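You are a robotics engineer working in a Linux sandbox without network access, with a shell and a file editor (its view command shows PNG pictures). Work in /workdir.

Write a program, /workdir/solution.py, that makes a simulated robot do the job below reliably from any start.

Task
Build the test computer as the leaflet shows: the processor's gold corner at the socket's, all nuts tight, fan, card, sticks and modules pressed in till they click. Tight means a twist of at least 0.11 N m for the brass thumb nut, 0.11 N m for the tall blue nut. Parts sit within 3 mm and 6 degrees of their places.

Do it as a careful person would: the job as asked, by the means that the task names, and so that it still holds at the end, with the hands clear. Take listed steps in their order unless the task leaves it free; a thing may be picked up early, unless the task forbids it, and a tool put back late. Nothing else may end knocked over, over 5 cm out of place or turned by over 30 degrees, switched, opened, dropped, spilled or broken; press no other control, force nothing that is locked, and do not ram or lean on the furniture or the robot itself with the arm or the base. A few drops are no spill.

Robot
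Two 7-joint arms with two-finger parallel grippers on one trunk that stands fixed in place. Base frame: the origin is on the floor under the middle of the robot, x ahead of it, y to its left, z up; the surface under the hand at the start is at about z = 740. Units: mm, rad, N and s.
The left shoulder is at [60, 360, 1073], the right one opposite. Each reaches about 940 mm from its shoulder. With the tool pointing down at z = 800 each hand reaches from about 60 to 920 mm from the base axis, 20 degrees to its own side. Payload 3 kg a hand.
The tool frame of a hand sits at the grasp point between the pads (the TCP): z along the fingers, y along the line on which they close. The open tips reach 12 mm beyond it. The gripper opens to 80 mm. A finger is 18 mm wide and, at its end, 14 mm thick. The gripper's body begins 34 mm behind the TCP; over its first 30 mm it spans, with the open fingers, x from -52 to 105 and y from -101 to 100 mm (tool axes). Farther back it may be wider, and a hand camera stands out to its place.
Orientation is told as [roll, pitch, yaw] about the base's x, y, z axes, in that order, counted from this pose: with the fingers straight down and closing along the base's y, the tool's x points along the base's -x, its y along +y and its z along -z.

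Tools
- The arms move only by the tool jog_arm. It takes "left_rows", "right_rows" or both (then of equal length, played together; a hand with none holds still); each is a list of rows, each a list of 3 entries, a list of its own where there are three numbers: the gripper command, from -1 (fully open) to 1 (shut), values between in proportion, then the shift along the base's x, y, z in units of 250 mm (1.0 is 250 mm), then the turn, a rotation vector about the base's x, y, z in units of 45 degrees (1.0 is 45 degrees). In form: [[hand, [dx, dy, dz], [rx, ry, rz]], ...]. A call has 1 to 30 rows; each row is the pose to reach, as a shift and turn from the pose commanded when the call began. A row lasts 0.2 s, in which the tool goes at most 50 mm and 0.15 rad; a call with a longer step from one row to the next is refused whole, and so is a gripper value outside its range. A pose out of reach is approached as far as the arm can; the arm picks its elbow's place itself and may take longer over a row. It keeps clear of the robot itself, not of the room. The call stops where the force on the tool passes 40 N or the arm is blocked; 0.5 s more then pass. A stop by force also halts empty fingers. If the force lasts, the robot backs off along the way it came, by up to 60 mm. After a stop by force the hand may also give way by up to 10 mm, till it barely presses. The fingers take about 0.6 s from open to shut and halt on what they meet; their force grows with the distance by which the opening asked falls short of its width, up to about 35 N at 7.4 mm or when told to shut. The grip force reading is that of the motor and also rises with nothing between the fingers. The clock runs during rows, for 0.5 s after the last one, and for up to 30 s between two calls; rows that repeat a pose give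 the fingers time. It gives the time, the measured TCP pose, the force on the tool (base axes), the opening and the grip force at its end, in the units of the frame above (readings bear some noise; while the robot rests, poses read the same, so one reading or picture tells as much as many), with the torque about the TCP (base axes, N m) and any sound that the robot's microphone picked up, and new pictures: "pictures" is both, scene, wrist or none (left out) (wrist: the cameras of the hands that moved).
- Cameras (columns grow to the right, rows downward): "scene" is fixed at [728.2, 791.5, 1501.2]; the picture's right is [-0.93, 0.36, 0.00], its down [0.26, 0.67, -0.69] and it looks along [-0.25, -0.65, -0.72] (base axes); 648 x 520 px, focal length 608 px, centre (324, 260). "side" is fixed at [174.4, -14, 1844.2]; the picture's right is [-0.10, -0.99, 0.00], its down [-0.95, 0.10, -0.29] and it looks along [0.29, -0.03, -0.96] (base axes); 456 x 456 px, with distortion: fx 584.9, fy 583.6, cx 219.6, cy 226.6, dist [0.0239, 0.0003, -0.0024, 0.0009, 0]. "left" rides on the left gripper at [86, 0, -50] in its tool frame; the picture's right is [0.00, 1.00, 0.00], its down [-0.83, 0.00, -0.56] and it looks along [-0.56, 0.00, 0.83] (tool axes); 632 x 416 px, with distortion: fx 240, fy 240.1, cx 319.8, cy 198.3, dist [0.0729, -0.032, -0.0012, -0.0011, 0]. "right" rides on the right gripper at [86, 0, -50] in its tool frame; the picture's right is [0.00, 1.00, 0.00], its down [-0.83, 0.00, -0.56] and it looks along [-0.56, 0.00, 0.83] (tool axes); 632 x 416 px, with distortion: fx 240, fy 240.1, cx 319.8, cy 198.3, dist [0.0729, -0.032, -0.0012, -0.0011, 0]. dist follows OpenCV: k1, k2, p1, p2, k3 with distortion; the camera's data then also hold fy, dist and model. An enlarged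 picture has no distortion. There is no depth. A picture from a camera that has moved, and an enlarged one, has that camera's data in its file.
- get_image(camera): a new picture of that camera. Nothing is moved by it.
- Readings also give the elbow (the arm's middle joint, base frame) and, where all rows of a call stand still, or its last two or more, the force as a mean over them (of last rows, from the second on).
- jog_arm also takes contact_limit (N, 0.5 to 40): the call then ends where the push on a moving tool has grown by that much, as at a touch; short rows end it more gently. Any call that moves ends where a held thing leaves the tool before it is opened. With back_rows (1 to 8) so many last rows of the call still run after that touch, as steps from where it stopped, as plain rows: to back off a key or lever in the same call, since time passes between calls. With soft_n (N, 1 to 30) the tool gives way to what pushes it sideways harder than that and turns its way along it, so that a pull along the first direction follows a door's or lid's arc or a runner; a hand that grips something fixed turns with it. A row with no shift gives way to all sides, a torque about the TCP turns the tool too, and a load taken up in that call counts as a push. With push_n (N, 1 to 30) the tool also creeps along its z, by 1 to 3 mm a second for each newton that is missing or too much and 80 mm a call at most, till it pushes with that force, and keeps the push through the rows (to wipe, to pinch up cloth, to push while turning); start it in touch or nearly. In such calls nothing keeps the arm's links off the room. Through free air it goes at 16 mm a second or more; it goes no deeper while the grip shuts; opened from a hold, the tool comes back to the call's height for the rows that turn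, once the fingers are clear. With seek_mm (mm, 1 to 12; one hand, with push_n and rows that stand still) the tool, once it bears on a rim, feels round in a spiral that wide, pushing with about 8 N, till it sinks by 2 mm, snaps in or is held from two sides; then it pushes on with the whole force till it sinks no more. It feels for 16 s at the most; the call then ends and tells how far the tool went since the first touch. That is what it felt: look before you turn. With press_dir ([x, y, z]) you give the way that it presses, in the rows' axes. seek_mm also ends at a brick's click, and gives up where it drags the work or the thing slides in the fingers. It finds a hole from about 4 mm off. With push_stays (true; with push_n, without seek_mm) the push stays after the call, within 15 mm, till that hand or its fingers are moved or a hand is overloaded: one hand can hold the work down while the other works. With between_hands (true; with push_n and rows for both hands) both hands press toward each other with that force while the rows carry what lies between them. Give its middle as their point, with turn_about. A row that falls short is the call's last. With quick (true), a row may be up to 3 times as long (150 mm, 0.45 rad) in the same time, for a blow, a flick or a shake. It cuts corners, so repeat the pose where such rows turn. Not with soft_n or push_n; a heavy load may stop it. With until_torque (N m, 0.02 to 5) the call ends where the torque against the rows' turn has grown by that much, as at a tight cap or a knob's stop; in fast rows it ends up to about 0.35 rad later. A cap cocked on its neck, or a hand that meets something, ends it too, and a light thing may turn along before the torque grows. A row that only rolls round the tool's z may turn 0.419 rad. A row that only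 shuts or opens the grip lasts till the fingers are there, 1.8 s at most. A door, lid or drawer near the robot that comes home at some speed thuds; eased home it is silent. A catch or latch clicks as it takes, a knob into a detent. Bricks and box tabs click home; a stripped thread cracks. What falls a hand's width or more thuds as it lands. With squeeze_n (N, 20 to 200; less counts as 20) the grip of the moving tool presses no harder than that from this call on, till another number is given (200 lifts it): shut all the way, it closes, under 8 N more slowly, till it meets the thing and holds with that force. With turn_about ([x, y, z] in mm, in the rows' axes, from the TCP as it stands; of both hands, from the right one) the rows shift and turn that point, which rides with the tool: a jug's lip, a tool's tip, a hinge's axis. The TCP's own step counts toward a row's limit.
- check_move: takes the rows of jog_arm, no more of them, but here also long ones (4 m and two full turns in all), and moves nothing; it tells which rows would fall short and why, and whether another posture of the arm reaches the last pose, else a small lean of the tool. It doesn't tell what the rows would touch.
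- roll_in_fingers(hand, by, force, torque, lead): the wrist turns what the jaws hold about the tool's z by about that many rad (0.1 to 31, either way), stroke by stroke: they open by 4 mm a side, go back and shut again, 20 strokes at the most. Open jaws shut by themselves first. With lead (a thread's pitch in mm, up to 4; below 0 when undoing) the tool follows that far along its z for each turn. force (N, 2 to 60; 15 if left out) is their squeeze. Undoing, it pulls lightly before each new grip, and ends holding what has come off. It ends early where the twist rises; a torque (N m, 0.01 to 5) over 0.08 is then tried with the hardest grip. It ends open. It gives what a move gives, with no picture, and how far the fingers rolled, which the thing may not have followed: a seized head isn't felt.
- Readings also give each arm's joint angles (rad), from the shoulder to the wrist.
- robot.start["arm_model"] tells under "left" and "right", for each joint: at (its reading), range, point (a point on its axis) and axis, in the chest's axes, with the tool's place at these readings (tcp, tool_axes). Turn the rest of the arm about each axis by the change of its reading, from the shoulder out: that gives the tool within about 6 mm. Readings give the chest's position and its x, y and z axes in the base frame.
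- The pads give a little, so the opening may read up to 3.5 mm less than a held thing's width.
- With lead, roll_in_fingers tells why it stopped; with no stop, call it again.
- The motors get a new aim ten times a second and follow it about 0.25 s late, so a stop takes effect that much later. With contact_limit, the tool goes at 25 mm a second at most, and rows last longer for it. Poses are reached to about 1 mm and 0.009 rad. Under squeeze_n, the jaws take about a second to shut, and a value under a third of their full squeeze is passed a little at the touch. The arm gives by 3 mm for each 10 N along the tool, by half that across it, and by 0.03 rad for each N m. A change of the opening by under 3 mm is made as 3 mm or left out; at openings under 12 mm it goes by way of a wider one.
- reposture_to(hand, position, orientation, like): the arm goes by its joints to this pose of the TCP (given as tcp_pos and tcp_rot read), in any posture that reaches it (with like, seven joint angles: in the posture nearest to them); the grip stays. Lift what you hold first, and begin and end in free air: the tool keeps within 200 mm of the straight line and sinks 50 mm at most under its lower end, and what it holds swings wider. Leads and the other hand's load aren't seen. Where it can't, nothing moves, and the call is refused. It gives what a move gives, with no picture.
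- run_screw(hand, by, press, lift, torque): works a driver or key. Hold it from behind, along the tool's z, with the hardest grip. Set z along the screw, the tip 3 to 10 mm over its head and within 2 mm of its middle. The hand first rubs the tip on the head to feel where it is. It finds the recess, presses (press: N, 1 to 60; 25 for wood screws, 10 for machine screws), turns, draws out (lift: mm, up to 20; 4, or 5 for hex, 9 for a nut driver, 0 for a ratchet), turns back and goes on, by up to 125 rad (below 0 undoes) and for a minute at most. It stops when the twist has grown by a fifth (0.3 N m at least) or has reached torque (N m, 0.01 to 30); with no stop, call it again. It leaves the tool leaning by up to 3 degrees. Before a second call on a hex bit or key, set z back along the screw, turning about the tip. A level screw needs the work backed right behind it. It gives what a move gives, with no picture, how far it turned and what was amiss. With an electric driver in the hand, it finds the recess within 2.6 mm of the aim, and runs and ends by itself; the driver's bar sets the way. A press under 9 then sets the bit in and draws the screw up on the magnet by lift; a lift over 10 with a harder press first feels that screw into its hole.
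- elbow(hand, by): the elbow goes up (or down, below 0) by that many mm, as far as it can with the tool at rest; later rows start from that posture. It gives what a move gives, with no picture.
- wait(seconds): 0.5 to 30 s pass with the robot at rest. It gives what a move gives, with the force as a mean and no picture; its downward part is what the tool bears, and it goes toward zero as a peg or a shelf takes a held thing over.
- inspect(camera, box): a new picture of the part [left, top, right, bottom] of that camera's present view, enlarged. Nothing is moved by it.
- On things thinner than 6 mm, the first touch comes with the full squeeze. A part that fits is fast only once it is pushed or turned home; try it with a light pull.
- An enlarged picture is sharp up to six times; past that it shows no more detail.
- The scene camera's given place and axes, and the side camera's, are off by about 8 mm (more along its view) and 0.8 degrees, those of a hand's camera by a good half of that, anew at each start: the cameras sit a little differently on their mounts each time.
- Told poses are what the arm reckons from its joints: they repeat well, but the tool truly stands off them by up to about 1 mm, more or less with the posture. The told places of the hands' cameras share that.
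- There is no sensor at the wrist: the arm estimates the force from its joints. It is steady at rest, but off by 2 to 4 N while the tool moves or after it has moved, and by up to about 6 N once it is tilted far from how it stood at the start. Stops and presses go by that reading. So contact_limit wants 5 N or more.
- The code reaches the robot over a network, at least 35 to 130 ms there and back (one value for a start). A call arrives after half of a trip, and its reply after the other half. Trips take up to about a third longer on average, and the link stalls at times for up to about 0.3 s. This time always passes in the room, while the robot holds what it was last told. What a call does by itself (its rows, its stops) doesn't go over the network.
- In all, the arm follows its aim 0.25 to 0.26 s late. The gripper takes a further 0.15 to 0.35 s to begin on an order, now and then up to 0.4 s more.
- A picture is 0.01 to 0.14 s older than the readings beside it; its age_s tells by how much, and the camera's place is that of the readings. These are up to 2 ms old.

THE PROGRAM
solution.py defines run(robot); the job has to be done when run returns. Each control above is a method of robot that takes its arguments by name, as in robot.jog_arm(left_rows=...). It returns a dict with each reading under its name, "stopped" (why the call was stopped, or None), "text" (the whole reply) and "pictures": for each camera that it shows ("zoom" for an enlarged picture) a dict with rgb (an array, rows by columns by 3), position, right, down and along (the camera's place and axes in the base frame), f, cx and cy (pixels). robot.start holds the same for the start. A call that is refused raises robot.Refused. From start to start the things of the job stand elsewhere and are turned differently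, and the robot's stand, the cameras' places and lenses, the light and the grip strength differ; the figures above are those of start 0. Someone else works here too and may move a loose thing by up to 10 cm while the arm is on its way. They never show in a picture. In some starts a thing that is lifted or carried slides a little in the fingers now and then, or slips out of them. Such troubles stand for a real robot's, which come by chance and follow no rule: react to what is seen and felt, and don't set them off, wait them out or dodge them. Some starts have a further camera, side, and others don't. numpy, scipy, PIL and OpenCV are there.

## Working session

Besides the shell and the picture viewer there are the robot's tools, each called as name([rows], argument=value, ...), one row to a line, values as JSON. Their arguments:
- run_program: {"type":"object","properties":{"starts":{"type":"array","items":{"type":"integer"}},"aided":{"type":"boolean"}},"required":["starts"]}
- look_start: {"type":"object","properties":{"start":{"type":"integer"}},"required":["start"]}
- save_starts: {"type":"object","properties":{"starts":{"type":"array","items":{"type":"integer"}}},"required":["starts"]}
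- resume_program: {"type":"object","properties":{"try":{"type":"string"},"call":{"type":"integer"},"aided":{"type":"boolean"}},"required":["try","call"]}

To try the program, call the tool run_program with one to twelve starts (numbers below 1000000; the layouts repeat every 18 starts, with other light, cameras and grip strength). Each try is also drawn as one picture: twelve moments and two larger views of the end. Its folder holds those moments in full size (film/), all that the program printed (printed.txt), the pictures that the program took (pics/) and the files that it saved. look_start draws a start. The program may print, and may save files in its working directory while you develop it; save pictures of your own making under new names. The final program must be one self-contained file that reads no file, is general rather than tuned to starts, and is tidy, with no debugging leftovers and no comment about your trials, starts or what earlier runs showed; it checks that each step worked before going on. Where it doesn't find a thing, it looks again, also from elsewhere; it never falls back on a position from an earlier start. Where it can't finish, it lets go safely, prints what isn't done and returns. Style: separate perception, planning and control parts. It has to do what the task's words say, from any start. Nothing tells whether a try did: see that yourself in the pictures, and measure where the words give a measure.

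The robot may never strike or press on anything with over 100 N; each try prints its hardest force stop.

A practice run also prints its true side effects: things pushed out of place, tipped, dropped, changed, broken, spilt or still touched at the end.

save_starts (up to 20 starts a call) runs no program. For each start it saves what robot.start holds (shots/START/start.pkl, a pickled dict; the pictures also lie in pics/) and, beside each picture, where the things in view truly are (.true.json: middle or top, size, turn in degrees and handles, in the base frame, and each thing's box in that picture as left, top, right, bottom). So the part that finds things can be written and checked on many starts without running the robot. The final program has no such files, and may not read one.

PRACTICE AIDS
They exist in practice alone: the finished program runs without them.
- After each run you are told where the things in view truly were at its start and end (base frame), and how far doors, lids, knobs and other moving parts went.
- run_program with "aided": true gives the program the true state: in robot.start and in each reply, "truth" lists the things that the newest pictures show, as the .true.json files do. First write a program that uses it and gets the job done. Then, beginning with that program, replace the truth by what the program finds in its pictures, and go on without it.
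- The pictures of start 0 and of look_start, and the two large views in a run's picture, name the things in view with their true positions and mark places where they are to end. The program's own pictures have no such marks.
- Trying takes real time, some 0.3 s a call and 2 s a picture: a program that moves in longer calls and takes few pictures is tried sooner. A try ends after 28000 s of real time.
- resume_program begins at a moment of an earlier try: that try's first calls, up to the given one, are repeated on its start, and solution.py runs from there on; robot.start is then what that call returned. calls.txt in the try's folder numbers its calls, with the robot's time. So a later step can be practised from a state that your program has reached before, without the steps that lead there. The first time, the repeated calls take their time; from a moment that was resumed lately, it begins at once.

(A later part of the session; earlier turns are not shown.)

```bash
cd /workdir; cat src/60_job.py src/36_scene.py src/42_clear.py; cat dev/hook.py
```

```text
# ---------------------------------------------------------------------------
# The job
# ---------------------------------------------------------------------------

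# Where the cameras look when they search the bench, about the tray's middle.
SEARCH_TARGETS = [(-40, -60), (-40, 200), (-60, 430), (-60, 680), (130, 690)]
TRAY_OUTLOOKS = [tool_pose((540, -300, 1060), 0, 22), tool_pose((600, -220, 1080), 0, 15),
                 tool_pose((500, -380, 1040), 30, 22)]
MOST_TROUBLES = 10


def get_ready(hands):
    """Calibrate both cameras and find the tray; gives the scene."""
    for hand in hands.values():
        for x in (560, 470, 520):
            hand.go(tool_pose((x, 300 * hand.arm.sign, 970), 0, 15))
            if hand.calibrate() > 0.35:
                break
    hand = hands['right']
    for outlook in TRAY_OUTLOOKS:
        hand.go(outlook)
        tray = find_tray(hand.view(), hand.view)
        if tray is not None:
            return Scene(tray)
    raise Trouble('the parts tray is not to be seen')


class Job:
    """Takes the leaflet's steps in their order."""

    def __init__(self, link, hands, scene):
        self.scene, self.hands = scene, hands
        self.handling = Handling(link, hands, scene)
        self.planner = self.handling.planner
        self.searches = 0

    def open_places(self, places):
        return [place for place in places if not (self.scene.at(place) and self.scene.at(place).done)]

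    def build(self):
        self.search(lambda: False)
        if not self.scene.of(FRAME) and not self.search(lambda: self.scene.of(FRAME)):
            raise Trouble('the frame is not to be seen')
        for places in STEPS:
            self.take_step(places)

    def take_step(self, places):
        troubles = moves = 0
        while self.open_places(places):
            try:
                moves += 1
                self.advance(self.open_places(places))
            except Trouble as trouble:
                troubles += 1
                print(f'Trouble: {trouble}.')
                if troubles >= MOST_TROUBLES:
                    raise
                self.recover(trouble)
            if moves > 40:
                raise Trouble(f'the {places[0].kind.name} does not get to its place')

    def advance(self, places):
        """Do the next thing that these places need."""
        seated = next(filter(None, map(self.scene.at, places)), None)
        if seated and seated.place.fixing == 'screw':
            self.handling.screw_home(seated)
        elif seated:
            self.handling.press_home(seated)
        else:
            self.handling.carry_out(self.next_transfer(places))

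    def next_transfer(self, places):
        kind = places[0].kind
        if not self.scene.loose(kind):
            self.search_lost(kind)
        transfer = self.planner.forestalling() if kind is BOARD else NO_TRANSFER
        transfer = transfer if transfer.thing else self.planner.delivery(places)
        for thing in self.scene.loose(kind):
            transfer = transfer if transfer.thing else self.planner.clearing(thing)
        for board in self.scene.loose(BOARD):
            if not self.scene.loose(kind):
                transfer = self.planner.removal(board, board.middle)
        if not transfer.thing:
            raise Trouble(f'no {kind.name} can be brought to its place')
        return transfer

    def search(self, enough):
        """Look the bench over, each time from other places, till enough is found."""
        yaw, offset, distance = [(0, 0, 350), (-60, 60, 290), (60, -60, 290), (0, 110, 250)][self.searches % 4]
        self.searches += 1
        targets = SEARCH_TARGETS[::-1 if self.planner.busy_side == 'left' else 1]
        for x, y in targets:
            if not enough():
                self.handling.look_around(self.handling.look_at(carry(self.scene.tray, (x, y + offset, 0)), distance, yaw=yaw))
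        return bool(enough())

    def search_lost(self, kind):
        """Look where a part was last lost, else everywhere; a mainboard that may cover it comes first."""
        if self.scene.lost_at is not None:
            spot, self.scene.lost_at = self.scene.lost_at, None
            self.handling.look_around(self.handling.look_at((*spot[:2], TABLE), 270))
        elif self.scene.loose(BOARD) and self.searches == 1:
            self.scene.lost_at = self.scene.loose(BOARD)[0].middle
            self.searches += 1
            return
        if not self.scene.loose(kind):
            self.search(lambda: self.scene.loose(kind))

    def recover(self, trouble):
        """Get the hand clear of the work, and find the build anew if it has moved."""
        hand = self.hands[self.planner.busy_side]
        if hand.position[2] < TABLE + 150:
            hand.go(shift(z=45) @ hand.aim, step=10, contact_limit=15)
        if isinstance(trouble, BuildMoved):
            find_build(self.handling.look_at(self.scene.base.middle, 330), self.scene)

    def finish(self):
        for hand in self.hands.values():
            self.handling.follow_route(hand, REST_POSES[hand.side])


def run(robot):
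    link = Link(robot)
    hands = {side: Hand(link, side) for side in ('left', 'right')}
    undone = [place for places in STEPS for place in places]
    try:
        job = Job(link, hands, get_ready(hands))
        try:
            job.build()
        finally:
            undone = job.open_places(undone)
            job.finish()
    except Trouble as trouble:
        print(f'Stopped: {trouble}.')
    print('Not done: ' + ', '.join(place.kind.name for place in undone) if undone else 'The computer is built.')
# ---------------------------------------------------------------------------
# Perception: what is where
# ---------------------------------------------------------------------------

class Thing:
    """One part. Once it is on the build it has a place, and once it is fast there it is done."""

    def __init__(self, kind, pose):
        self.kind, self.pose = kind, pose
        self.place, self.done = None, False

    @property
    def middle(self):
        return carry(self.pose, self.kind.middle)


def unblocked(view):
    """The pixels that the view's own hand and its load leave free."""
    return ~cover(view, [solid for solids, pose in view.blockers for solid in moved(solids, pose)], 2)


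class Scene:
    """The bench with its fixtures, the parts on it and which of its spots have been seen."""

    def __init__(self, tray):
        self.tray = tray
        self.things = []
        self.lost_at = None
        self.supports = moved([*TRAY.solids, PEDESTAL, *BOARD_REST], tray)
        self.leaflet = LEAFLET.moved(tray)
        self.screens = moved([LEAFLET, *HOLDERS], tray)
        self.fixtures = self.supports + self.screens + moved(NEXT_BENCH, tray)
        self.corner = tray @ shift(BENCH_X[1], BENCH_Y[0])
        self.top = box(BENCH_X, BENCH_Y, (0, 40)).moved(tray)
        self.ground = box(BENCH_X + np.array([8, -8]), BENCH_Y + np.array([8, -8]), (0, 1)).moved(tray)
        spots = carry(tray, [(x, y, 8) for x in np.arange(BENCH_X[0] + 10, BENCH_X[1], 15)
                             for y in np.arange(BENCH_Y[0] + 10, BENCH_Y[1], 15)])
        self.spots = spots[self.leaflet.distance(spots) > 10]
        self.seen = np.zeros(len(self.spots), bool)

    def of(self, kind):
        return [thing for thing in self.things if thing.kind is kind]

    def loose(self, kind=None):
        return [thing for thing in self.things if thing.place is None and kind in (None, thing.kind)]

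    def at(self, place):
        return next((thing for thing in self.things if thing.place is place), None)

    @property
    def base(self):
        """The part that the others are put on: the frame, and later the mainboard."""
        return self.at(BOARD_PLACE) or self.at(FRAME_PLACE)

    def pose_of(self, place):
        return self.base.pose @ inverse(self.base.place.pose) @ place.pose

    def move_build(self, base_pose):
        change = base_pose @ inverse(self.base.pose)
        for thing in self.things:
            if thing.place is not None:
                thing.pose = change @ thing.pose

    def blockers(self, but=()):
        """What can hide something, as a View takes it."""
        return [(thing.kind.bodies, thing.pose) for thing in self.things if thing not in but] + [
            (self.screens, np.eye(4))]

    def support(self, place, kind):
        """The height on which a part of this kind would rest at a place."""
        if kind in (BOARD, FRAME):
            return TABLE + 10 * (kind is BOARD)
        solids = self.supports + [BOARD.bodies[0].moved(board.pose) for board in self.of(BOARD) if board.place]
        return max([TABLE] + [solid.corners[:, 2].max() for solid in solids
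                              if solid.distance(np.r_[place[:2], solid.middle[2]]) < 0])

    def unexplained(self, view, kind):
        """The pixels on the bench where no known part accounts for a colour of this kind."""
        known = [solid.moved(thing.pose) for thing in self.things for solid in thing.kind.solids
                 if any(tint == solid.tint or tint not in HUES for tint in kind.tints)]
        return (cover(view, [self.top]) & ~cover(view, [self.leaflet], 2)
                & ~cover(view, known, 1.5 * view.focal / (view.eye[2] - TABLE) + 1))

    def in_sight(self, view, thing):
        """The share of a part that the view should show."""
        points = carry(thing.pose, thing.kind.skin[::max(1, len(thing.kind.skin) // 60)])
        others = view.behind(self.blockers([thing]))
        return np.mean(view.inside(view.project(points), 2) & ~others.hidden(points))

    def take_in(self, view, closer):
        """Forget the loose parts that a view no longer shows, and add those that it newly shows."""
        for thing in self.loose():
            if self.in_sight(view, thing) > 0.9 and colour_score(view, thing.kind, thing.pose) < 0.12:
                self.things.remove(thing)
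        for kind in KINDS:
            self.add_found(view, closer, kind)
        self.seen |= self.shown(view, self.spots)

    def add_found(self, view, closer, kind):
        def usable(picture):
            return self.unexplained(picture, kind) & ~cover(picture, moved(*view.blockers[0]), 2)

        candidates = search(view, lambda points: closer(points).behind(self.blockers()), kind, usable, self.support,
                            cover(view, [self.ground]))
        while len(self.of(kind)) < kind.count:
            merit, pose = next(candidates, (None, None))
            if merit is None:
                break
            if merit > (THIN_FOUND if kind in TOPPLING else FOUND):
                self.things.append(Thing(kind, pose))
                self.things[-1].place = FRAME_PLACE if kind is FRAME else None

    def shown(self, view, points):
        """Which points a view shows, near enough to make out a small part."""
        depth = (points - view.eye) @ view.camera[:3, 2]
        steep = (view.eye[2] - points[:, 2]) > 0.68 * np.linalg.norm(points - view.eye, axis=1)
        clear = view.inside(view.project(points), 12) & steep & (depth < view.focal / 0.55)
        clear[clear] = ~view.behind(self.blockers()).hidden(points[clear], 4)
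        return clear


def find_tray(view, closer):
    """The parts tray's pose, which tells where the bench's fixtures are; None if it is not shown."""
    found = search(view, closer, TRAY, unblocked, lambda place, kind: TABLE)
    return next((pose for merit, pose in found if merit > FOUND), None)
# ---------------------------------------------------------------------------
# Planning: room for the hand
# ---------------------------------------------------------------------------

# Sideways margins in mm, and what it costs to make do with each.
CROWDING = {11: 0.0, 7: 0.7, 4: 2.0, 2: 6.0, 1: 14.0}


@functools.cache
def body_skin():
    points = np.vstack([solid.skin(2.0 if solid.corners[:, 2].max() > -45 else 5.0) for solid in HAND_BODY])
    return points[(points[:, 2] > -46) | (np.arange(len(points)) % 4 == 0)]


@functools.cache
def finger_skin(*widths):
    return np.vstack([solid.skin(2.0) for width in widths for solid in finger_solids(width)])


class Relief:
    """The height of whatever stands on the bench, as a map with cells of 1 mm, and the corner of its walls."""

    def __init__(self, corner, solids, heights=np.full((740, 1400), TABLE, np.float32)):
        self.from_corner, self.origin = inverse(corner), corner[:2, 3] - (705, 40)
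        self.heights = heights.copy()
        for solid in solids:
            self.add(solid)
        self.grown = [self.heights]

    def add(self, solid):
        low = np.clip(np.floor(solid.corners.min(0)[:2] - self.origin), 0, self.heights.shape).astype(int)
        high = np.clip(np.ceil(solid.corners.max(0)[:2] - self.origin) + 1, 0, self.heights.shape).astype(int)
        x, y = np.arange(low[0], high[0])[:, None] + self.origin[0], np.arange(low[1], high[1]) + self.origin[1]
        top, bottom = np.inf, -np.inf
        for normal, level in zip(solid.normals, solid.levels):
            plane = (level - normal[0] * x - normal[1] * y) / (normal[2] or 1e-9)
            top, bottom = (np.minimum(top, plane), bottom) if normal[2] >= 0 else (top, np.maximum(bottom, plane))
        part = self.heights[low[0]:high[0], low[1]:high[1]]
        part[:] = np.where(top >= bottom, np.maximum(part, top), part)

    def cells(self, points):
        cells = np.clip(np.round(points[..., :2] - self.origin).astype(int), 0, np.array(self.heights.shape) - 1)
        return cells[..., 0], cells[..., 1]

    def headroom(self, points, margin):
        """How far the points could sink, if all that stands there were wider by the margin."""
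        while len(self.grown) <= margin:
            shape = cv2.MORPH_RECT if len(self.grown) % 5 in (1, 3) else cv2.MORPH_CROSS
            self.grown.append(cv2.dilate(self.grown[-1], cv2.getStructuringElement(shape, (3, 3))))
        return float((points[:, 2] - self.grown[margin][self.cells(points)]).min())

    def wall_room(self, points):
        local = carry(self.from_corner, points)
        return min(-local[:, 0].max(), local[:, 1].min())

    def sinking(self, tool, fingers, margin=1):
        """How far the hand could sink from a pose and still keep this margin."""
        room = self.headroom(carry(tool, fingers), margin) - 0.5
        if room < -20:
            return room
        body = carry(tool, body_skin())
        if self.wall_room(body) < 5 + margin:
            return -np.inf
        return min(room, self.headroom(body, margin + 1) - 0.4 * margin - 0.8)

    def crowding(self, tool, fingers):
        """What the lack of room about the hand costs; infinite where the hand would touch."""
        if self.sinking(tool, fingers) < 0:
            return np.inf
        return next(cost for margin, cost in CROWDING.items() if self.sinking(tool, fingers, margin) >= 0)




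# ---- development hooks (not part of the final program) ----
import pickle as _pk, os as _os, time as _time, sys as _sys, json as _json
np.set_printoptions(precision=2,suppress=True,linewidth=200)
cv2.setNumThreads(1)
_LOG=open('log.txt','a',buffering=1); _N=[0,0]; _os.makedirs('views',exist_ok=True); _T0=_time.time()
def dbg(*a): print(' '.join(' '.join(map(str,(f'[{_N[1]}]',*a))).split()),file=_LOG)
def six(T): return np.r_[T[:3,3],Rotation.from_matrix(T[:3,:3]).as_rotvec(degrees=True)]
def tl(T): return f'({T[0,3]:.0f},{T[1,3]:.0f},{T[2,3]:.0f} y{heading(T[:3,1])-90:.0f} p{np.degrees(np.arcsin(np.clip(T[2,0],-1,1))):.0f})'
_call=Link.call; _S=['left']; _G={}
def _logged(self,control,**kw):
    try: r=_call(self,control,**kw)
    except Trouble as e: dbg('REFUSED',e); raise
    _N[1]+=1; _G['link']=self
    if control not in('inspect','wait'):
        side=kw.get('hand') or ('left' if 'left_rows' in kw else 'right' if 'right_rows' in kw else _S[0]); _S[0]=side
        o={k:v for k,v in kw.items() if not k.endswith('rows') and k not in('pictures','hand','press_dir')}
        rows=kw.get(side+'_rows')
        extra=[l for l in r['text'].split('\n') if l.strip() and 'joints allow' not in l and not l.startswith(('time_s','left_','right_','chest','truth'))]
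        if side+'_tcp_pos' in r:
            x=' | '.join(extra)
            for u,w in(('the force on the tool changed by as much as was asked','TOUCH'),("; the commanded pose now lies on the row's line, as far along as the tool got",''),('; the commanded pose is now the measured one',''),(' (left hand)',''),(' (right hand)',''),('stopped in ',''),('tool went since the first touch','went'),('it sank and bears again, or is held from two sides','SANK/HELD')): x=x.replace(u,w)
            f=lambda v,n=1:' '.join(f'{t:.{n}f}' for t in v)
            print(f'[{_N[1]}]',side[0],'' if rows else control,f'{len(rows)}r g{40*(1-rows[-1][0]):.0f}' if rows else '',' '.join(f'{k[:7]}={v}' for k,v in o.items()),'>',f(r[side+'_tcp_pos']),'|',f(np.degrees(r[side+'_tcp_rot'])),'| F',f(r[side+'_ft_force'],0),'T',f(r[side+'_wrist_torque'],2),'w',r[side+'_grip_width'],'E',f(r[side+'_elbow'][1:],0),x[:400],file=_LOG)
    return r
Link.call=_logged
_snap=Hand.snap
def _kept(self,points=None):
    p=_snap(self,points); _N[0]+=1
    f=_sys._getframe(2); tag=f.f_code.co_name
    if tag.startswith('<'): tag=f.f_back.f_code.co_name
    d={k:p[k] for k in('f','cx','cy','position','right','down','along')}
    sc=_G.get('scene')
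    d.update(png=cv2.imencode('.jpg',p['rgb'],[1,97,cv2.IMWRITE_JPEG_SAMPLING_FACTOR,cv2.IMWRITE_JPEG_SAMPLING_FACTOR_444])[1],cam=self.side,pose=self.pose,mount=self.mount,balance=self.balance,w=self.width,tag=tag,call=_N[1],truth=self.link.readings.get('truth'),state=sc and _state(sc))
    _pk.dump(d,open(f'views/{_N[0]:03d}.pkl','wb'))
    return p
Hand.snap=_kept
_PL=[FRAME_PLACE]+[p for ps in STEPS for p in ps]
def _state(sc): return dict(tray=sc.tray,seen=np.packbits(sc.seen),things=[(t.kind.name,t.pose,_PL.index(t.place) if t.place else None,t.done) for t in sc.things])
def _restore(d):
    sc=Scene(d['tray']); sc.seen=np.unpackbits(d['seen'])[:len(sc.seen)]>0
    for n,pose,pl,done in d['things']:
        t=Thing(next(k for k in KINDS if k.name==n),pose); t.place=None if pl is None else _PL[pl]; t.done=done; sc.things.append(t)
    return sc
def _wrap(owner,name,after,before=None):
    get=(lambda:owner[name]) if isinstance(owner,dict) else (lambda:getattr(owner,name)); f=get()
    def g(*a,**k):
        b=before(*a,**k) if before else None
        r=f(*a,**k); after(r,b,*a,**k); return r
    owner.__setitem__(name,g) if isinstance(owner,dict) else setattr(owner,name,g)
_g=globals(); _nop=lambda *a,**k:None
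_wrap(Scene,'__init__',lambda r,b,s,tray:(_G.update(scene=s),dbg('tray',six(tray))))
_wrap(Hand,'calibrate',lambda r,b,h:dbg('calib',h.side,round(r,2),six(inverse(CAMERA_MOUNT)@h.mount),h.balance))
_wrap(_g,'identify',lambda r,b,v,kind,*a:dbg('id',f'v{_N[0]}',kind.name,round(r[0],2),r[1][:3,3].round(1),'yaw',round(heading(r[1][:3,1])-90),'tilt',round(angle_between(r[1][:3,2],UP))))
_wrap(_g,'judge',lambda r,b,*a:_G.update(merit=r[0]))
_wrap(_g,'fit_shape',lambda r,b,*a,**k:_G.update(score=r[1]))
_wrap(_g,'find_again',lambda r,b,h,sc,t:dbg('again',f'v{_N[0]}',t.kind.name,r,round(_G['merit'],2),'d',(t.pose-b)[:3,3].round(1),turn_between(b,t.pose).round(1)),lambda h,sc,t:t.pose)
_wrap(_g,'measure_build',lambda r,b,h,sc,*a:dbg('build',f'v{_N[0]}',r,round(_G['score'],2),six(sc.base.pose),'d',(sc.base.pose-b)[:2,3]),lambda h,sc,*a:sc.base.pose)
_wrap(_g,'measure_seated',lambda r,b,h,sc,t,*a:dbg('seated',f'v{_N[0]}',t.kind.name,round(r[0],2),six(inverse(min(alike(t.kind,sc.pose_of(t.place)),key=lambda p:length(turn_between(p,r[1]))))@r[1]).round(1)))
_wrap(Load,'sight',lambda r,b,s,*a:dbg('sight',f'v{_N[0]}',s.thing.kind.name,round(r[1],2),six(r[0]@inverse(getattr(s,'first_sight',s.taken))).round(1)))
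_wrap(Handling,'height',lambda r,b,s,load,goal:dbg('height',load.thing.kind.name,round(r,1),'xy',((load.hand.pose@load.pose)-goal)[:2,3].round(1)))
_wrap(Turning,'slips',lambda r,b,*a:dbg('proof',r))
_wrap(_g,'find_build',lambda r,b,h,sc:dbg('find_build',r,six(sc.base.pose)))
_wrap(Setting,'sweep',lambda r,b,*a:dbg('sweep',round(r.cost,1),r.side,r.hold and r.hold.tool[2,3],r.first and round(r.first),r.last and round(r.last)))
def _tr(s,t): dbg('TRANSFER',t.thing.kind.name,t.pick.side,round(t.cost,1),tl(t.pick.tool),'->',tl(t.put.tool),'PLACE' if t.place else 'ASIDE',t.hold.tool[:3,3].round(1))
_wrap(Handling,'carry_out',_nop,_tr)
def _adv(job,places):
    dbg('==',places[0].kind.name,len(places),f"sim {job.handling.link.readings['time_s']:.0f} real {_time.time()-_T0:.0f} cpu {_time.process_time():.0f}")
    _pk.dump(dict(scene=_state(job.scene),hands={s:(h.mount,h.balance,h.opening,h.aim) for s,h in job.hands.items()},busy=job.planner.busy_side,searches=job.searches,lost=job.scene.lost_at,
      start={k:v for k,v in job.handling.link.robot.start.items() if k in('arm_model','chest position')},lens={s:h.lens for s,h in job.hands.items()} if not _os.path.exists('states') else None),
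      open((_os.makedirs('states',exist_ok=True) or 'states')+f'/{_N[1]:04d}.pkl','wb'))
_wrap(Job,'advance',_nop,_adv)
_wrap(Job,'recover',_nop,lambda j,t:dbg('TROUBLE',t))
_CFG=_json.load(open('/workdir/dev/cfg.json')); _run=run
def run(robot):
    if 'arm_model' in robot.start:
        if _CFG.get('stop'): STEPS[_CFG['stop']-1:]=[]
        _run(robot)
        if 'scene' in _G: _pk.dump(_state(_G['scene']),open('end.pkl','wb'))
        dbg('END',f"sim {_G['link'].readings['time_s']:.0f} real {_time.time()-_T0:.0f} cpu {_time.process_time():.0f}"); return
    import glob
    folder=glob.glob(f"/workdir/runs/{_CFG['try']}")[0]; files=sorted(glob.glob(folder+'/states/*.pkl'))
    first=_pk.load(open(files[0],'rb')); d=_pk.load(open(f"{folder}/states/{_CFG['call']:04d}.pkl",'rb'))
    robot.start={**first['start'],**robot.start,'pictures':first['lens']}
    link=Link(robot); hands={s:Hand(link,s) for s in('left','right')}
    for s,h in hands.items(): h.mount,h.balance,h.opening,h.aim=d['hands'][s]
    job=Job(link,hands,_restore(d['scene'])); job.planner.busy_side=d['busy']; job.searches=d['searches']; job.scene.lost_at=d['lost']
    if _CFG.get('stop'): STEPS[_CFG['stop']-1:]=[]
    try:
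        for places in STEPS: job.take_step(places)
    except Trouble as e: print('Stopped',e)
    job.finish()
```

```bash
cd /workdir; cat src/30_view.py src/32_camera.py src/34_find.py
```

```text
# ---------------------------------------------------------------------------
# Perception: pictures and the fitting of shapes to their edges
# ---------------------------------------------------------------------------

# Hue, its tolerance and the least saturation of each colour that things have.
HUES = {'teal': (184, 16, 0.22), 'orange': (22, 11, 0.45), 'gold': (59, 26, 0.48),
        'red': (1, 10, 0.4), 'blue': (219, 16, 0.3), 'purple': (270, 24, 0.24),
        'green': (128, 34, 0.25), 'tan': (38, 12, 0.2)}


def ramp(values, start, end):
    return np.clip((values - start) / (end - start), 0, 1)


class View:
    """A picture without distortion, taken from a known place."""

    def __init__(self, picture, camera, balance=(1.0, 1.0, 1.0), blockers=()):
        self.rgb = picture['rgb'].astype(np.float32) * np.float32(balance)
        self.focal = picture['f']
        self.centre = np.array([picture['cx'], picture['cy']]) - 0.5
        self.camera = camera
        self.eye = camera[:3, 3]
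        self.blockers = list(blockers)
        self._tints = {}

    def behind(self, blockers):
        """The same view with more things in its way."""
        other = copy.copy(self)
        other.blockers = self.blockers + list(blockers)
        return other

    def project(self, points):
        local = (np.asarray(points, float) - self.eye) @ self.camera[:3, :3]
        depth = np.maximum(local[..., 2:], 1.0)
        return local[..., :2] / depth * self.focal + self.centre

    def inside(self, pixels, border=0.0):
        size = np.array(self.rgb.shape[1::-1]) - 1
        return np.all((pixels >= border) & (pixels <= size - border), -1)

    def on_level(self, pixels, height):
        """Where the rays of these pixels meet a level plane."""
        flat = (np.asarray(pixels, float) - self.centre) / self.focal
        rays = np.concatenate([flat, np.ones_like(flat[..., :1])], -1) @ self.camera[:3, :3].T
        return self.eye + rays * (height - self.eye[2]) / np.minimum(rays[..., 2:], -1e-3)

    def hidden(self, points, margin=0.5):
        """Which points lie behind the things that stand in this view's way."""
        covered = np.zeros(len(points), bool)
        for solids, pose in self.blockers:
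            back = inverse(pose)
            eye, local = carry(back, self.eye), carry(back, points)
            ways = unit(local - eye)
            for solid in solids:
                toward = solid.middle - eye
                near = (ways @ toward) ** 2 > toward @ toward - (solid.radius + 2 * margin) ** 2
                if near.any() and not solid.flat and solid.distance(eye) > margin:
                    covered[near] |= solid.hides(eye, local[near], margin)
        return covered

    def tint(self, name):
        """How well each pixel has the named colour, from 0 to 1."""
        if name not in self._tints:
            if 'hsv' not in self._tints:
                self._tints['hsv'] = cv2.split(cv2.cvtColor(cv2.GaussianBlur(self.rgb, (0, 0), 0.7),
                                                            cv2.COLOR_RGB2HSV))
            hue, saturation, value = self._tints['hsv']
            if name in HUES:
                middle, tolerance, least = HUES[name]
                fit = (ramp(np.abs(wrap(hue - middle)), tolerance + 4, tolerance - 4)
                       * ramp(saturation, least - 0.07, least + 0.07) * ramp(value, 14, 30))
            elif name == 'dark':
                fit = ramp(value, 130, 20) * (1 - self.tint('teal') * ramp(value, 30, 55))
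            elif name == 'light':
                fit = ramp(value, 40, 190) * ramp(saturation, 0.45, 0.2)
            else:
                fit = ramp(saturation * value / (value + 20), 0.27, 0.13)
            self._tints[name] = fit.astype(np.float32)
        return self._tints[name]


def read(image, pixels):
    pixels = pixels.astype(np.float32)
    return cv2.remap(image, pixels[..., 0], pixels[..., 1], cv2.INTER_LINEAR, borderMode=cv2.BORDER_REPLICATE)


def edge_points(solids, pose, view, most=500):
    """Points on a shape's visible edges: place, outward way in the picture, tint and solid.

    An edge with the shape's own colour on both sides is left out.
    """
    eye = carry(inverse(pose), view.eye)
    shown = [(index, solid, *solid.edges_from(eye)) for index, solid in enumerate(solids) if solid.show != 'none']
    starts, ends, outline = (np.concatenate([entry[k] for entry in shown]) for k in (2, 3, 4))
    owner = np.concatenate([np.full(len(entry[2]), entry[0]) for entry in shown])
    first, last = view.project(carry(pose, starts)), view.project(carry(pose, ends))
    reach = np.r_[0, np.cumsum(np.minimum(np.linalg.norm(last - first, axis=1), 800))]
    step = max(2.5, reach[-1] / (1.6 * most))
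    marks = np.arange(step / 2, reach[-1], step)
    edge = np.searchsorted(reach, marks) - 1
    share = (marks - reach[edge]) / (reach[edge + 1] - reach[edge])
    points = starts[edge] + (ends - starts)[edge] * share[:, None]
    world = carry(pose, points)
    pixels = view.project(world)
    keep = view.inside(pixels, 3) & ~view.hidden(world)
    for solid in solids:
        if not solid.flat:
            keep &= ~solid.hides(eye, points, -0.04)
    edge, points, pixels = edge[keep], points[keep], pixels[keep]
    normals = unit((last - first)[edge] @ [[0, 1], [-1, 0]])
    middles = view.project(carry(pose, [solid.middle for solid in solids]))[owner[edge]]
    normals *= np.where(np.sum(normals * (pixels - middles), 1) < 0, -1, 1)[:, None]
    tints = np.array([solid.tint or '' for solid in solids])[owner[edge]]
    tints = np.where(outline[edge], tints, '')
    beside = points + 0.6 * normals @ (pose[:3, :3].T @ view.camera[:3, :2]).T
    keep = np.ones(len(points), bool)
    for solid in solids:
        own = tints == solid.tint
        if own.any() and not solid.flat:
            keep[own] &= ~solid.hides(eye, 2 * beside[own] - eye, 0.0)
    return points[keep], normals[keep], tints[keep], owner[edge][keep]


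class Evidence:
    """The picture's edge strength along the normals of a shape's edge points."""

    def __init__(self, solids, pose, view, reach, most):
        self.view = view
        self.points, self.normals, tints, self.owner = edge_points(solids, pose, view, most)
        self.pixels = view.project(carry(pose, self.points))
        self.scale = view.focal / max(length(carry(pose, self.points.mean(0)) - view.eye), 1.0) if len(tints) else 1.0
        self.step = max(0.75, reach * self.scale / 22)
        self.offsets = np.arange(-24, 25) * self.step
        self.strength = np.zeros((len(tints), len(self.offsets)), np.float32)
        if not len(tints):
            return
        lines = self.pixels[:, None] + self.normals[:, None] * self.offsets[:, None]
        across = self.normals[:, None, ::-1] * [1, -1] * 1.2 * self.step
        image = cv2.GaussianBlur(view.rgb, (0, 0), 0.75 * self.step + 0.2)
        colours = (read(image, lines) + read(image, lines + across) + read(image, lines - across)) / 3
        self.slope = np.linalg.norm(np.gradient(colours, axis=1), axis=2) * view.inside(lines)
        contrast = self.slope / np.sqrt(colours.mean(2) + 15)
        self.strength = contrast ** 2 / (contrast ** 2 + 0.45 ** 2)
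        gap = self.normals[:, None] * max(2.5, 1.5 * self.step)
        for name in set(tints) - {''}:
            own = tints == name
            change = read(view.tint(name), (lines - gap)[own]) - read(view.tint(name), (lines + gap)[own])
            self.strength[own] *= ramp(change, -0.02, 0.3)
        self.strength[tints == ''] *= 0.6
        self.best = np.where(tints == '', 0.6, 1.0)

    def moved(self, pose):
        """How far each point has gone along its normal at this pose, in pixels."""
        return np.sum((self.view.project(carry(pose, self.points)) - self.pixels) * self.normals, 1)

    def rates(self, pose, basis):
        """Pixels of travel along the normals for each unit of each free motion."""
        here = self.moved(pose)
        return np.stack([(self.moved(nudged(pose, way * 0.01)) - here) / 0.01 for way in basis], 1)

    def nearest(self, pose, width):
        """For each point the way to the likeliest edge near it, and that edge's strength."""
        slope, rows = self.slope, np.arange(len(self.points))
        peak = np.zeros_like(slope, bool)
        peak[:, 1:-1] = (slope[:, 1:-1] >= slope[:, :-2]) & (slope[:, 1:-1] > slope[:, 2:])
        away = self.offsets - self.moved(pose)[:, None]
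        merit = peak * self.strength * slope ** 0.3 * np.exp(-0.5 * (away / width) ** 2)
        index = np.clip(merit.argmax(1), 1, len(self.offsets) - 2)
        before, at, after = (slope[rows, index + k] for k in (-1, 0, 1))
        fine = np.clip(0.5 * (before - after) / np.minimum(before - 2 * at + after, -1e-6), -0.5, 0.5)
        return away[rows, index] + fine * self.step, self.strength[rows, index] * peak[rows, index]


def nudged(pose, motion):
    """The pose after a small shift and turn in its own axes."""
    return pose @ shift(*motion[:3]) @ turn(*motion[3:])


def search_pose(proofs, pose, basis):
    """The mix of free motions that brings most edge points onto edges."""
    random = np.random.default_rng(1)
    rates = np.vstack([proof.rates(pose, basis) / proof.step for proof in proofs]).astype(np.float32)
    strength = np.vstack([proof.strength for proof in proofs])
    rows = np.arange(len(rates)) * strength.shape[1]
    seeds = np.zeros((1, len(basis)))
    for spread, blur, count in ((0.55, 1.6, 1500), (0.16, 1.1, 700), (0.05, 0.7, 400)):
        table = cv2.GaussianBlur(strength, (9, 1), blur)
        table[:, [0, -1]] = 0
        trials = seeds[random.integers(len(seeds), size=count)] + random.normal(0, spread, (count, len(basis)))
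        trials = np.vstack([seeds, trials]).astype(np.float32)
        columns = np.clip(trials @ rates.T + 24.5, 0, 48).astype(np.int32)
        scores = table.ravel()[columns + rows].mean(1) - 0.004 * np.sum(trials ** 2, 1)
        seeds = trials[np.argsort(-scores)[:8]]
    return nudged(pose, seeds[0] @ basis)


def settle_pose(proofs, pose, basis, widths):
    """Robust least squares onto the nearest edges; also gives the share of edges that were met."""
    rates = np.vstack([proof.rates(pose, basis) / proof.step for proof in proofs])
    total = np.zeros(len(basis))
    for width in widths:
        found = [proof.nearest(pose, width * proof.step) for proof in proofs]
        error = np.concatenate([way / proof.step for (way, _), proof in zip(found, proofs)])
        strength = np.concatenate([merit for _, merit in found])
        weight = strength / (1 + (error / width) ** 2) ** 2
        stiffness = rates.T @ (rates * weight[:, None]) + 25 * np.eye(len(basis))
        change = np.linalg.solve(stiffness, rates.T @ (weight * error) - 25 * total)
        total += change
        pose = nudged(pose, change @ basis)
    met = strength * np.exp(-0.5 * (error / 2.0) ** 2)
    return pose, float(met.sum() / sum(proof.best.sum() for proof in proofs))


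def fit_shape(sights, pose, doubt, rounds=3, most=500):
    """Fit a shape to pictures, from a guess.

    sights pairs each view with the solids that it shows; doubt gives how far the guess may be
    off along and about the shape's own axes (0 holds it). Gives the pose and a score up to 1.
    """
    basis = np.diag(np.array(doubt, float))[np.array(doubt) > 0]
    size = max(length(solid.middle) + solid.radius for solid in sights[0][1] if solid.show != 'none')
    reach = 1.2 * max(doubt[:3]) + np.radians(max(doubt[3:])) * size * 0.8
    score = 0.0
    for stage in range(rounds):
        shrink = 0.3 ** stage
        proofs = [Evidence(solids, pose, view, reach * shrink, most) for view, solids in sights]
        proofs = [proof for proof in proofs if len(proof.points) > 5]
        if not proofs:
            return pose, 0.0
        if stage == 0 or (stage == 1 and max(proof.step for proof in proofs) > 0.9):
            pose = search_pose(proofs, pose, basis * shrink)
        pose, score = settle_pose(proofs, pose, basis, (2.0, 1.5, 1.2, 1.0, 1.0))
    return pose, score


def fit_camera(sights):
    """The camera's pose on the hand and its white balance, from views of the grey fingers."""
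    pose, _ = fit_shape(sights, np.eye(4), (10, 7, 10, 0, 0, 0), rounds=2)
    pose, score = fit_shape(sights, pose, (1.5, 1.5, 1.5, 1, 1, 1))
    pose, score = fit_shape(sights, pose, (1, 1, 1, 1, 1, 1), rounds=2)
    greys = []
    for view, seams in sights:
        spots = [seam.middle + (0, 2.4 * np.sign(seam.middle[1]), 0) for seam in seams[2:4]]
        pixels = view.project(carry(pose, spots))
        greys += list(read(cv2.blur(view.rgb, (7, 7)), pixels[None])[0][view.inside(pixels, 5)])
    grey = np.mean(greys, 0) if greys else np.ones(3)
    return inverse(pose) @ CAMERA_MOUNT, grey.mean() / grey, score


# ---------------------------------------------------------------------------
# Perception: finding parts by their colours and shapes
# ---------------------------------------------------------------------------

# Merits: enough for a closer look, to confirm a known part, and to count a thin or a stout part as found.
WORTH_A_LOOK, STILL_THERE, THIN_FOUND, FOUND = 0.25, 0.36, 0.42, 0.52
BOARD_FITS = 0.55


def level_frame(kind, pose):
    """Level axes at a part's middle."""
    return shift(*carry(pose, kind.middle))


def refit(views, solids, pose, frame, doubt, **options):
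    """fit_shape with the doubt given along and about the axes of another frame."""
    local = moved(solids, inverse(frame) @ pose)
    fitted, score = fit_shape([(view, local) for view in views], frame, doubt, **options)
    return fitted @ inverse(frame) @ pose, score


def paint(image, pixels, value):
    hull = cv2.convexHull(np.round(np.clip(pixels, -4000, 4000) * 16).astype(np.int32))
    cv2.fillConvexPoly(image, hull, value, shift=4)


def cover(view, solids, grow=0.0):
    """The pixels that these solids take up, grown by some pixels."""
    mask = np.zeros(view.rgb.shape[:2], np.uint8)
    for solid in solids:
        points = np.linspace(solid.starts, solid.ends, 2 if solid.radius < 60 else 12).reshape(-1, 3)
        points = points[(points - view.eye) @ view.camera[:3, 2] > 5]
        if len(points) > 2:
            paint(mask, view.project(points), 1)
    size = 2 * int(round(grow)) + 1
    return cv2.dilate(mask, cv2.getStructuringElement(cv2.MORPH_ELLIPSE, (size, size))) > 0


class Patch:
    """The part of a view about a place, scaled down, for matching a kind's colours in many poses."""

    def __init__(self, view, kind, place, reach, usable):
        self.view, self.kind = view, kind
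        native = view.focal / max((place - view.eye) @ view.camera[:3, 2], 20.0)
        self.zoom = min(2.0, np.clip(kind.radius * 0.9, 18, 50) / (kind.radius * native))
        slant = length(place - view.eye) * native / view.focal
        self.inner = int(native * self.zoom * kind.radius * slant) + 6
        self.margin = int(np.ceil(native * self.zoom * reach))
        self.middle = view.project(place)
        steps = np.arange(-self.inner - self.margin, self.inner + self.margin + 1) / self.zoom
        grid = np.stack(np.meshgrid(steps, steps), -1) + self.middle
        self.usable = read(usable.astype(np.float32), grid) * view.inside(grid)
        self.tints = {tint: read(cv2.GaussianBlur(view.tint(tint), (0, 0), 0.4 / self.zoom), grid) * self.usable
                      for tint in {solid.tint for solid in kind.solids} - {None}}

    def labels(self, pose):
        """A picture of which solid shows where, counted from 1."""
        image = np.zeros((2 * self.inner + 1,) * 2, np.uint8)
        eye = carry(inverse(pose), self.view.eye)
        corners = [carry(pose, solid.corners) for solid in self.kind.solids]
        order = np.argsort([np.inf if solid.flat else points[:, 2].max()
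                            for points, solid in zip(corners, self.kind.solids)], kind='stable')
        for index in order:
            solid = self.kind.solids[index]
            if not solid.flat or (solid.normals[-2] @ eye > solid.levels[-2] and not any(
                    body.hides(eye, solid.middle[None], -0.1)[0] for body in self.kind.bodies[:3])):
                paint(image, (self.view.project(corners[index]) - self.middle) * self.zoom + self.inner, int(index) + 1)
        return image

    def agreement(self, pose):
        """The share of the part's pixels that have the colour which they should have."""
        shown = np.array([None, *[solid.tint for solid in self.kind.solids]])[self.labels(pose)]
        inner = [cv2.erode((shown == tint).astype(np.uint8), np.ones((3, 3))) > 0 for tint in self.tints]
        return sum(image[own].sum() for own, image in zip(inner, self.tints.values())) / max(1, np.sum(inner))

    def match(self, pose):
        """The best agreement of the colours near this pose, up to 1, and the pose shifted to there."""
        labels = self.labels(pose)
        shown = np.array([None, *[solid.tint or 'any' for solid in self.kind.solids]])
        total, weights = 0.0, 1e-6
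        for tint, image in self.tints.items():
            own = (shown == tint)[labels]
            ring = (cv2.dilate(own.astype(np.uint8), np.ones((7, 7))) > 0) & ~own & ~(shown == 'any')[labels]
            if own.sum() > 3 and ring.any():
                weight = np.sqrt(own.sum()) * (1.0 if tint in HUES else 0.6)
                pattern = (own / own.sum() - ring / ring.sum()).astype(np.float32)
                total = total + weight * cv2.matchTemplate(image, pattern, cv2.TM_CCORR)
                weights += weight
        _, best, _, spot = cv2.minMaxLoc(np.atleast_2d(total / weights))
        middle = carry(pose, self.kind.middle)
        pixel = self.view.project(middle) + (np.array(spot) - self.margin) / self.zoom
        return best, shift(*self.view.on_level(pixel, middle[2]) - middle) @ pose


def patch_at(view, kind, pose):
    return Patch(view, kind, carry(pose, kind.middle), 0, np.ones(view.rgb.shape[:2]))


def colour_score(view, kind, pose):
    return patch_at(view, kind, pose).match(pose)[0]


def blobs(view, kind, usable):
    """The middles of those patches of a kind's colours that are large enough, the largest first."""
    found = []
    for tint in kind.tints:
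        mask = (view.tint(tint) > 0.5) & usable
        _, _, stats, middles = cv2.connectedComponentsWithStats(mask.astype(np.uint8))
        size = max(solid.radius for solid in kind.solids if solid.tint == tint)
        for area, middle in zip(stats[1:, cv2.CC_STAT_AREA], middles[1:]):
            scale = view.focal / ((view.on_level(middle, TABLE + 10) - view.eye) @ view.camera[:3, 2])
            if area > max(12, min(0.3 * size ** 2, 6 * size) * scale ** 2):
                found.append((area, middle, np.sqrt(area) / scale))
    return [entry[1:] for entry in sorted(found, key=lambda entry: -entry[0])[:kind.count + 5]]


def guesses(view, kind, pixel, spread, usable, support):
    """The scores and poses that best match a patch of colour; support gives the height to rest on."""
    ground = view.on_level(pixel, TABLE + 10)
    for _ in range(2):
        level = support(ground, kind)
        ground = view.on_level(pixel, level + min(kind.middle[2], 15))
    patch = Patch(view, kind, ground, 0.5 * max(kind.radius, spread) + 4, usable)
    trials = []
    for index, rest in enumerate(kind.rests):
        period = 360 // len(kind.turns) if abs(rest[2, 2]) > 0.9 else 360
        step = 6 if kind.radius > 45 else 12
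        for yaw in [0] if period < 90 else np.arange(-period / 2, period / 2, step):
            place = view.on_level(pixel, level + carry(rest, kind.middle)[2])
            score, pose = patch.match(shift(*place[:2], level) @ turn(z=yaw) @ rest)
            trials.append((score, index, yaw, period, pose))
    best = []
    for trial in sorted(trials, key=lambda trial: -trial[0]):
        rivals = [other for other in best if other[1] == trial[1]]
        if len(rivals) < 3 and all(abs(wrap(trial[2] - other[2], trial[3])) > 30 for other in rivals):
            best.append(trial)
    return [(trial[0], trial[4]) for trial in best[:5] if trial[0] > best[0][0] - 0.15]


def loose_doubt(kind, pose, shifts, turns, tilts=0.0):
    """How unsure a pose is in level axes; a round part that stands has no yaw to find."""
    standing = kind.round and abs(pose[2, 2]) > 0.9
    return shifts, shifts, 0.7 * tilts, tilts, tilts, 0 if standing else turns


def judge(view, kind, pose, doubt):
    """A part's merit by edges and colours, up to 1, and its pose fitted from a guess."""
    pose, score = refit([view], kind.solids, pose, level_frame(kind, pose), doubt, most=350)
    return (score + colour_score(view, kind, pose)) / 2, pose


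def identify(view, kind, pixel, usable, support):
    """The merit and pose of the part of this kind that best explains what lies at a pixel.

    In doubt a part is taken to stand, and a keyed one to stand the way round that it is fitted.
    """
    def likelihood(fit):
        merit, pose = fit
        if kind in KEYED:
            merit += patch_at(view, kind, pose).agreement(pose) + 0.05 * (np.trace(pose[:3, :3]) > 2.9)
        return merit + 0.03 * (pose[2, 2] > 0.9)

    found, tilts = [], 7 * (kind is BOARD)
    for _, pose in guesses(view, kind, pixel, 0, usable, support):
        fit = judge(view, kind, pose, loose_doubt(kind, pose, 2 + kind.radius / 18, 5, tilts))
        found.append(judge(view, kind, fit[1], loose_doubt(kind, pose, 3, 1.5, 3)) if tilts else fit)
    if kind in KEYED:
        flipped = max(found, key=likelihood)[1] @ turn(z=180)
        found.append(judge(view, kind, flipped, loose_doubt(kind, flipped, 2, 2)))
    return max(found, key=likelihood)


def surroundings(kind, pose, margin):
    """Points that frame a part with a margin."""
    return (carry(pose, kind.corners)[:, None] + margin * np.vstack([np.eye(3), -np.eye(3)])).reshape(-1, 3)


def search(view, closer, kind, usable, support, ground=True):
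    """Yields the merit and pose of each patch that could be a part of this kind.

    closer gives an enlarged view about some points and usable the pixels of a view that may count;
    ground marks the pixels where a patch may lie.
    """
    for pixel, spread in blobs(view, kind, usable(view) & ground):
        score, pose = guesses(view, kind, pixel, spread, usable(view), support)[0]
        if score > WORTH_A_LOOK and view.inside(view.project(carry(pose, kind.skin)), 2).mean() > 0.97:
            close = closer(surroundings(kind, pose, 10 + 0.2 * kind.radius))
            yield identify(close, kind, close.project(carry(pose, kind.middle)), usable(close), support)
```

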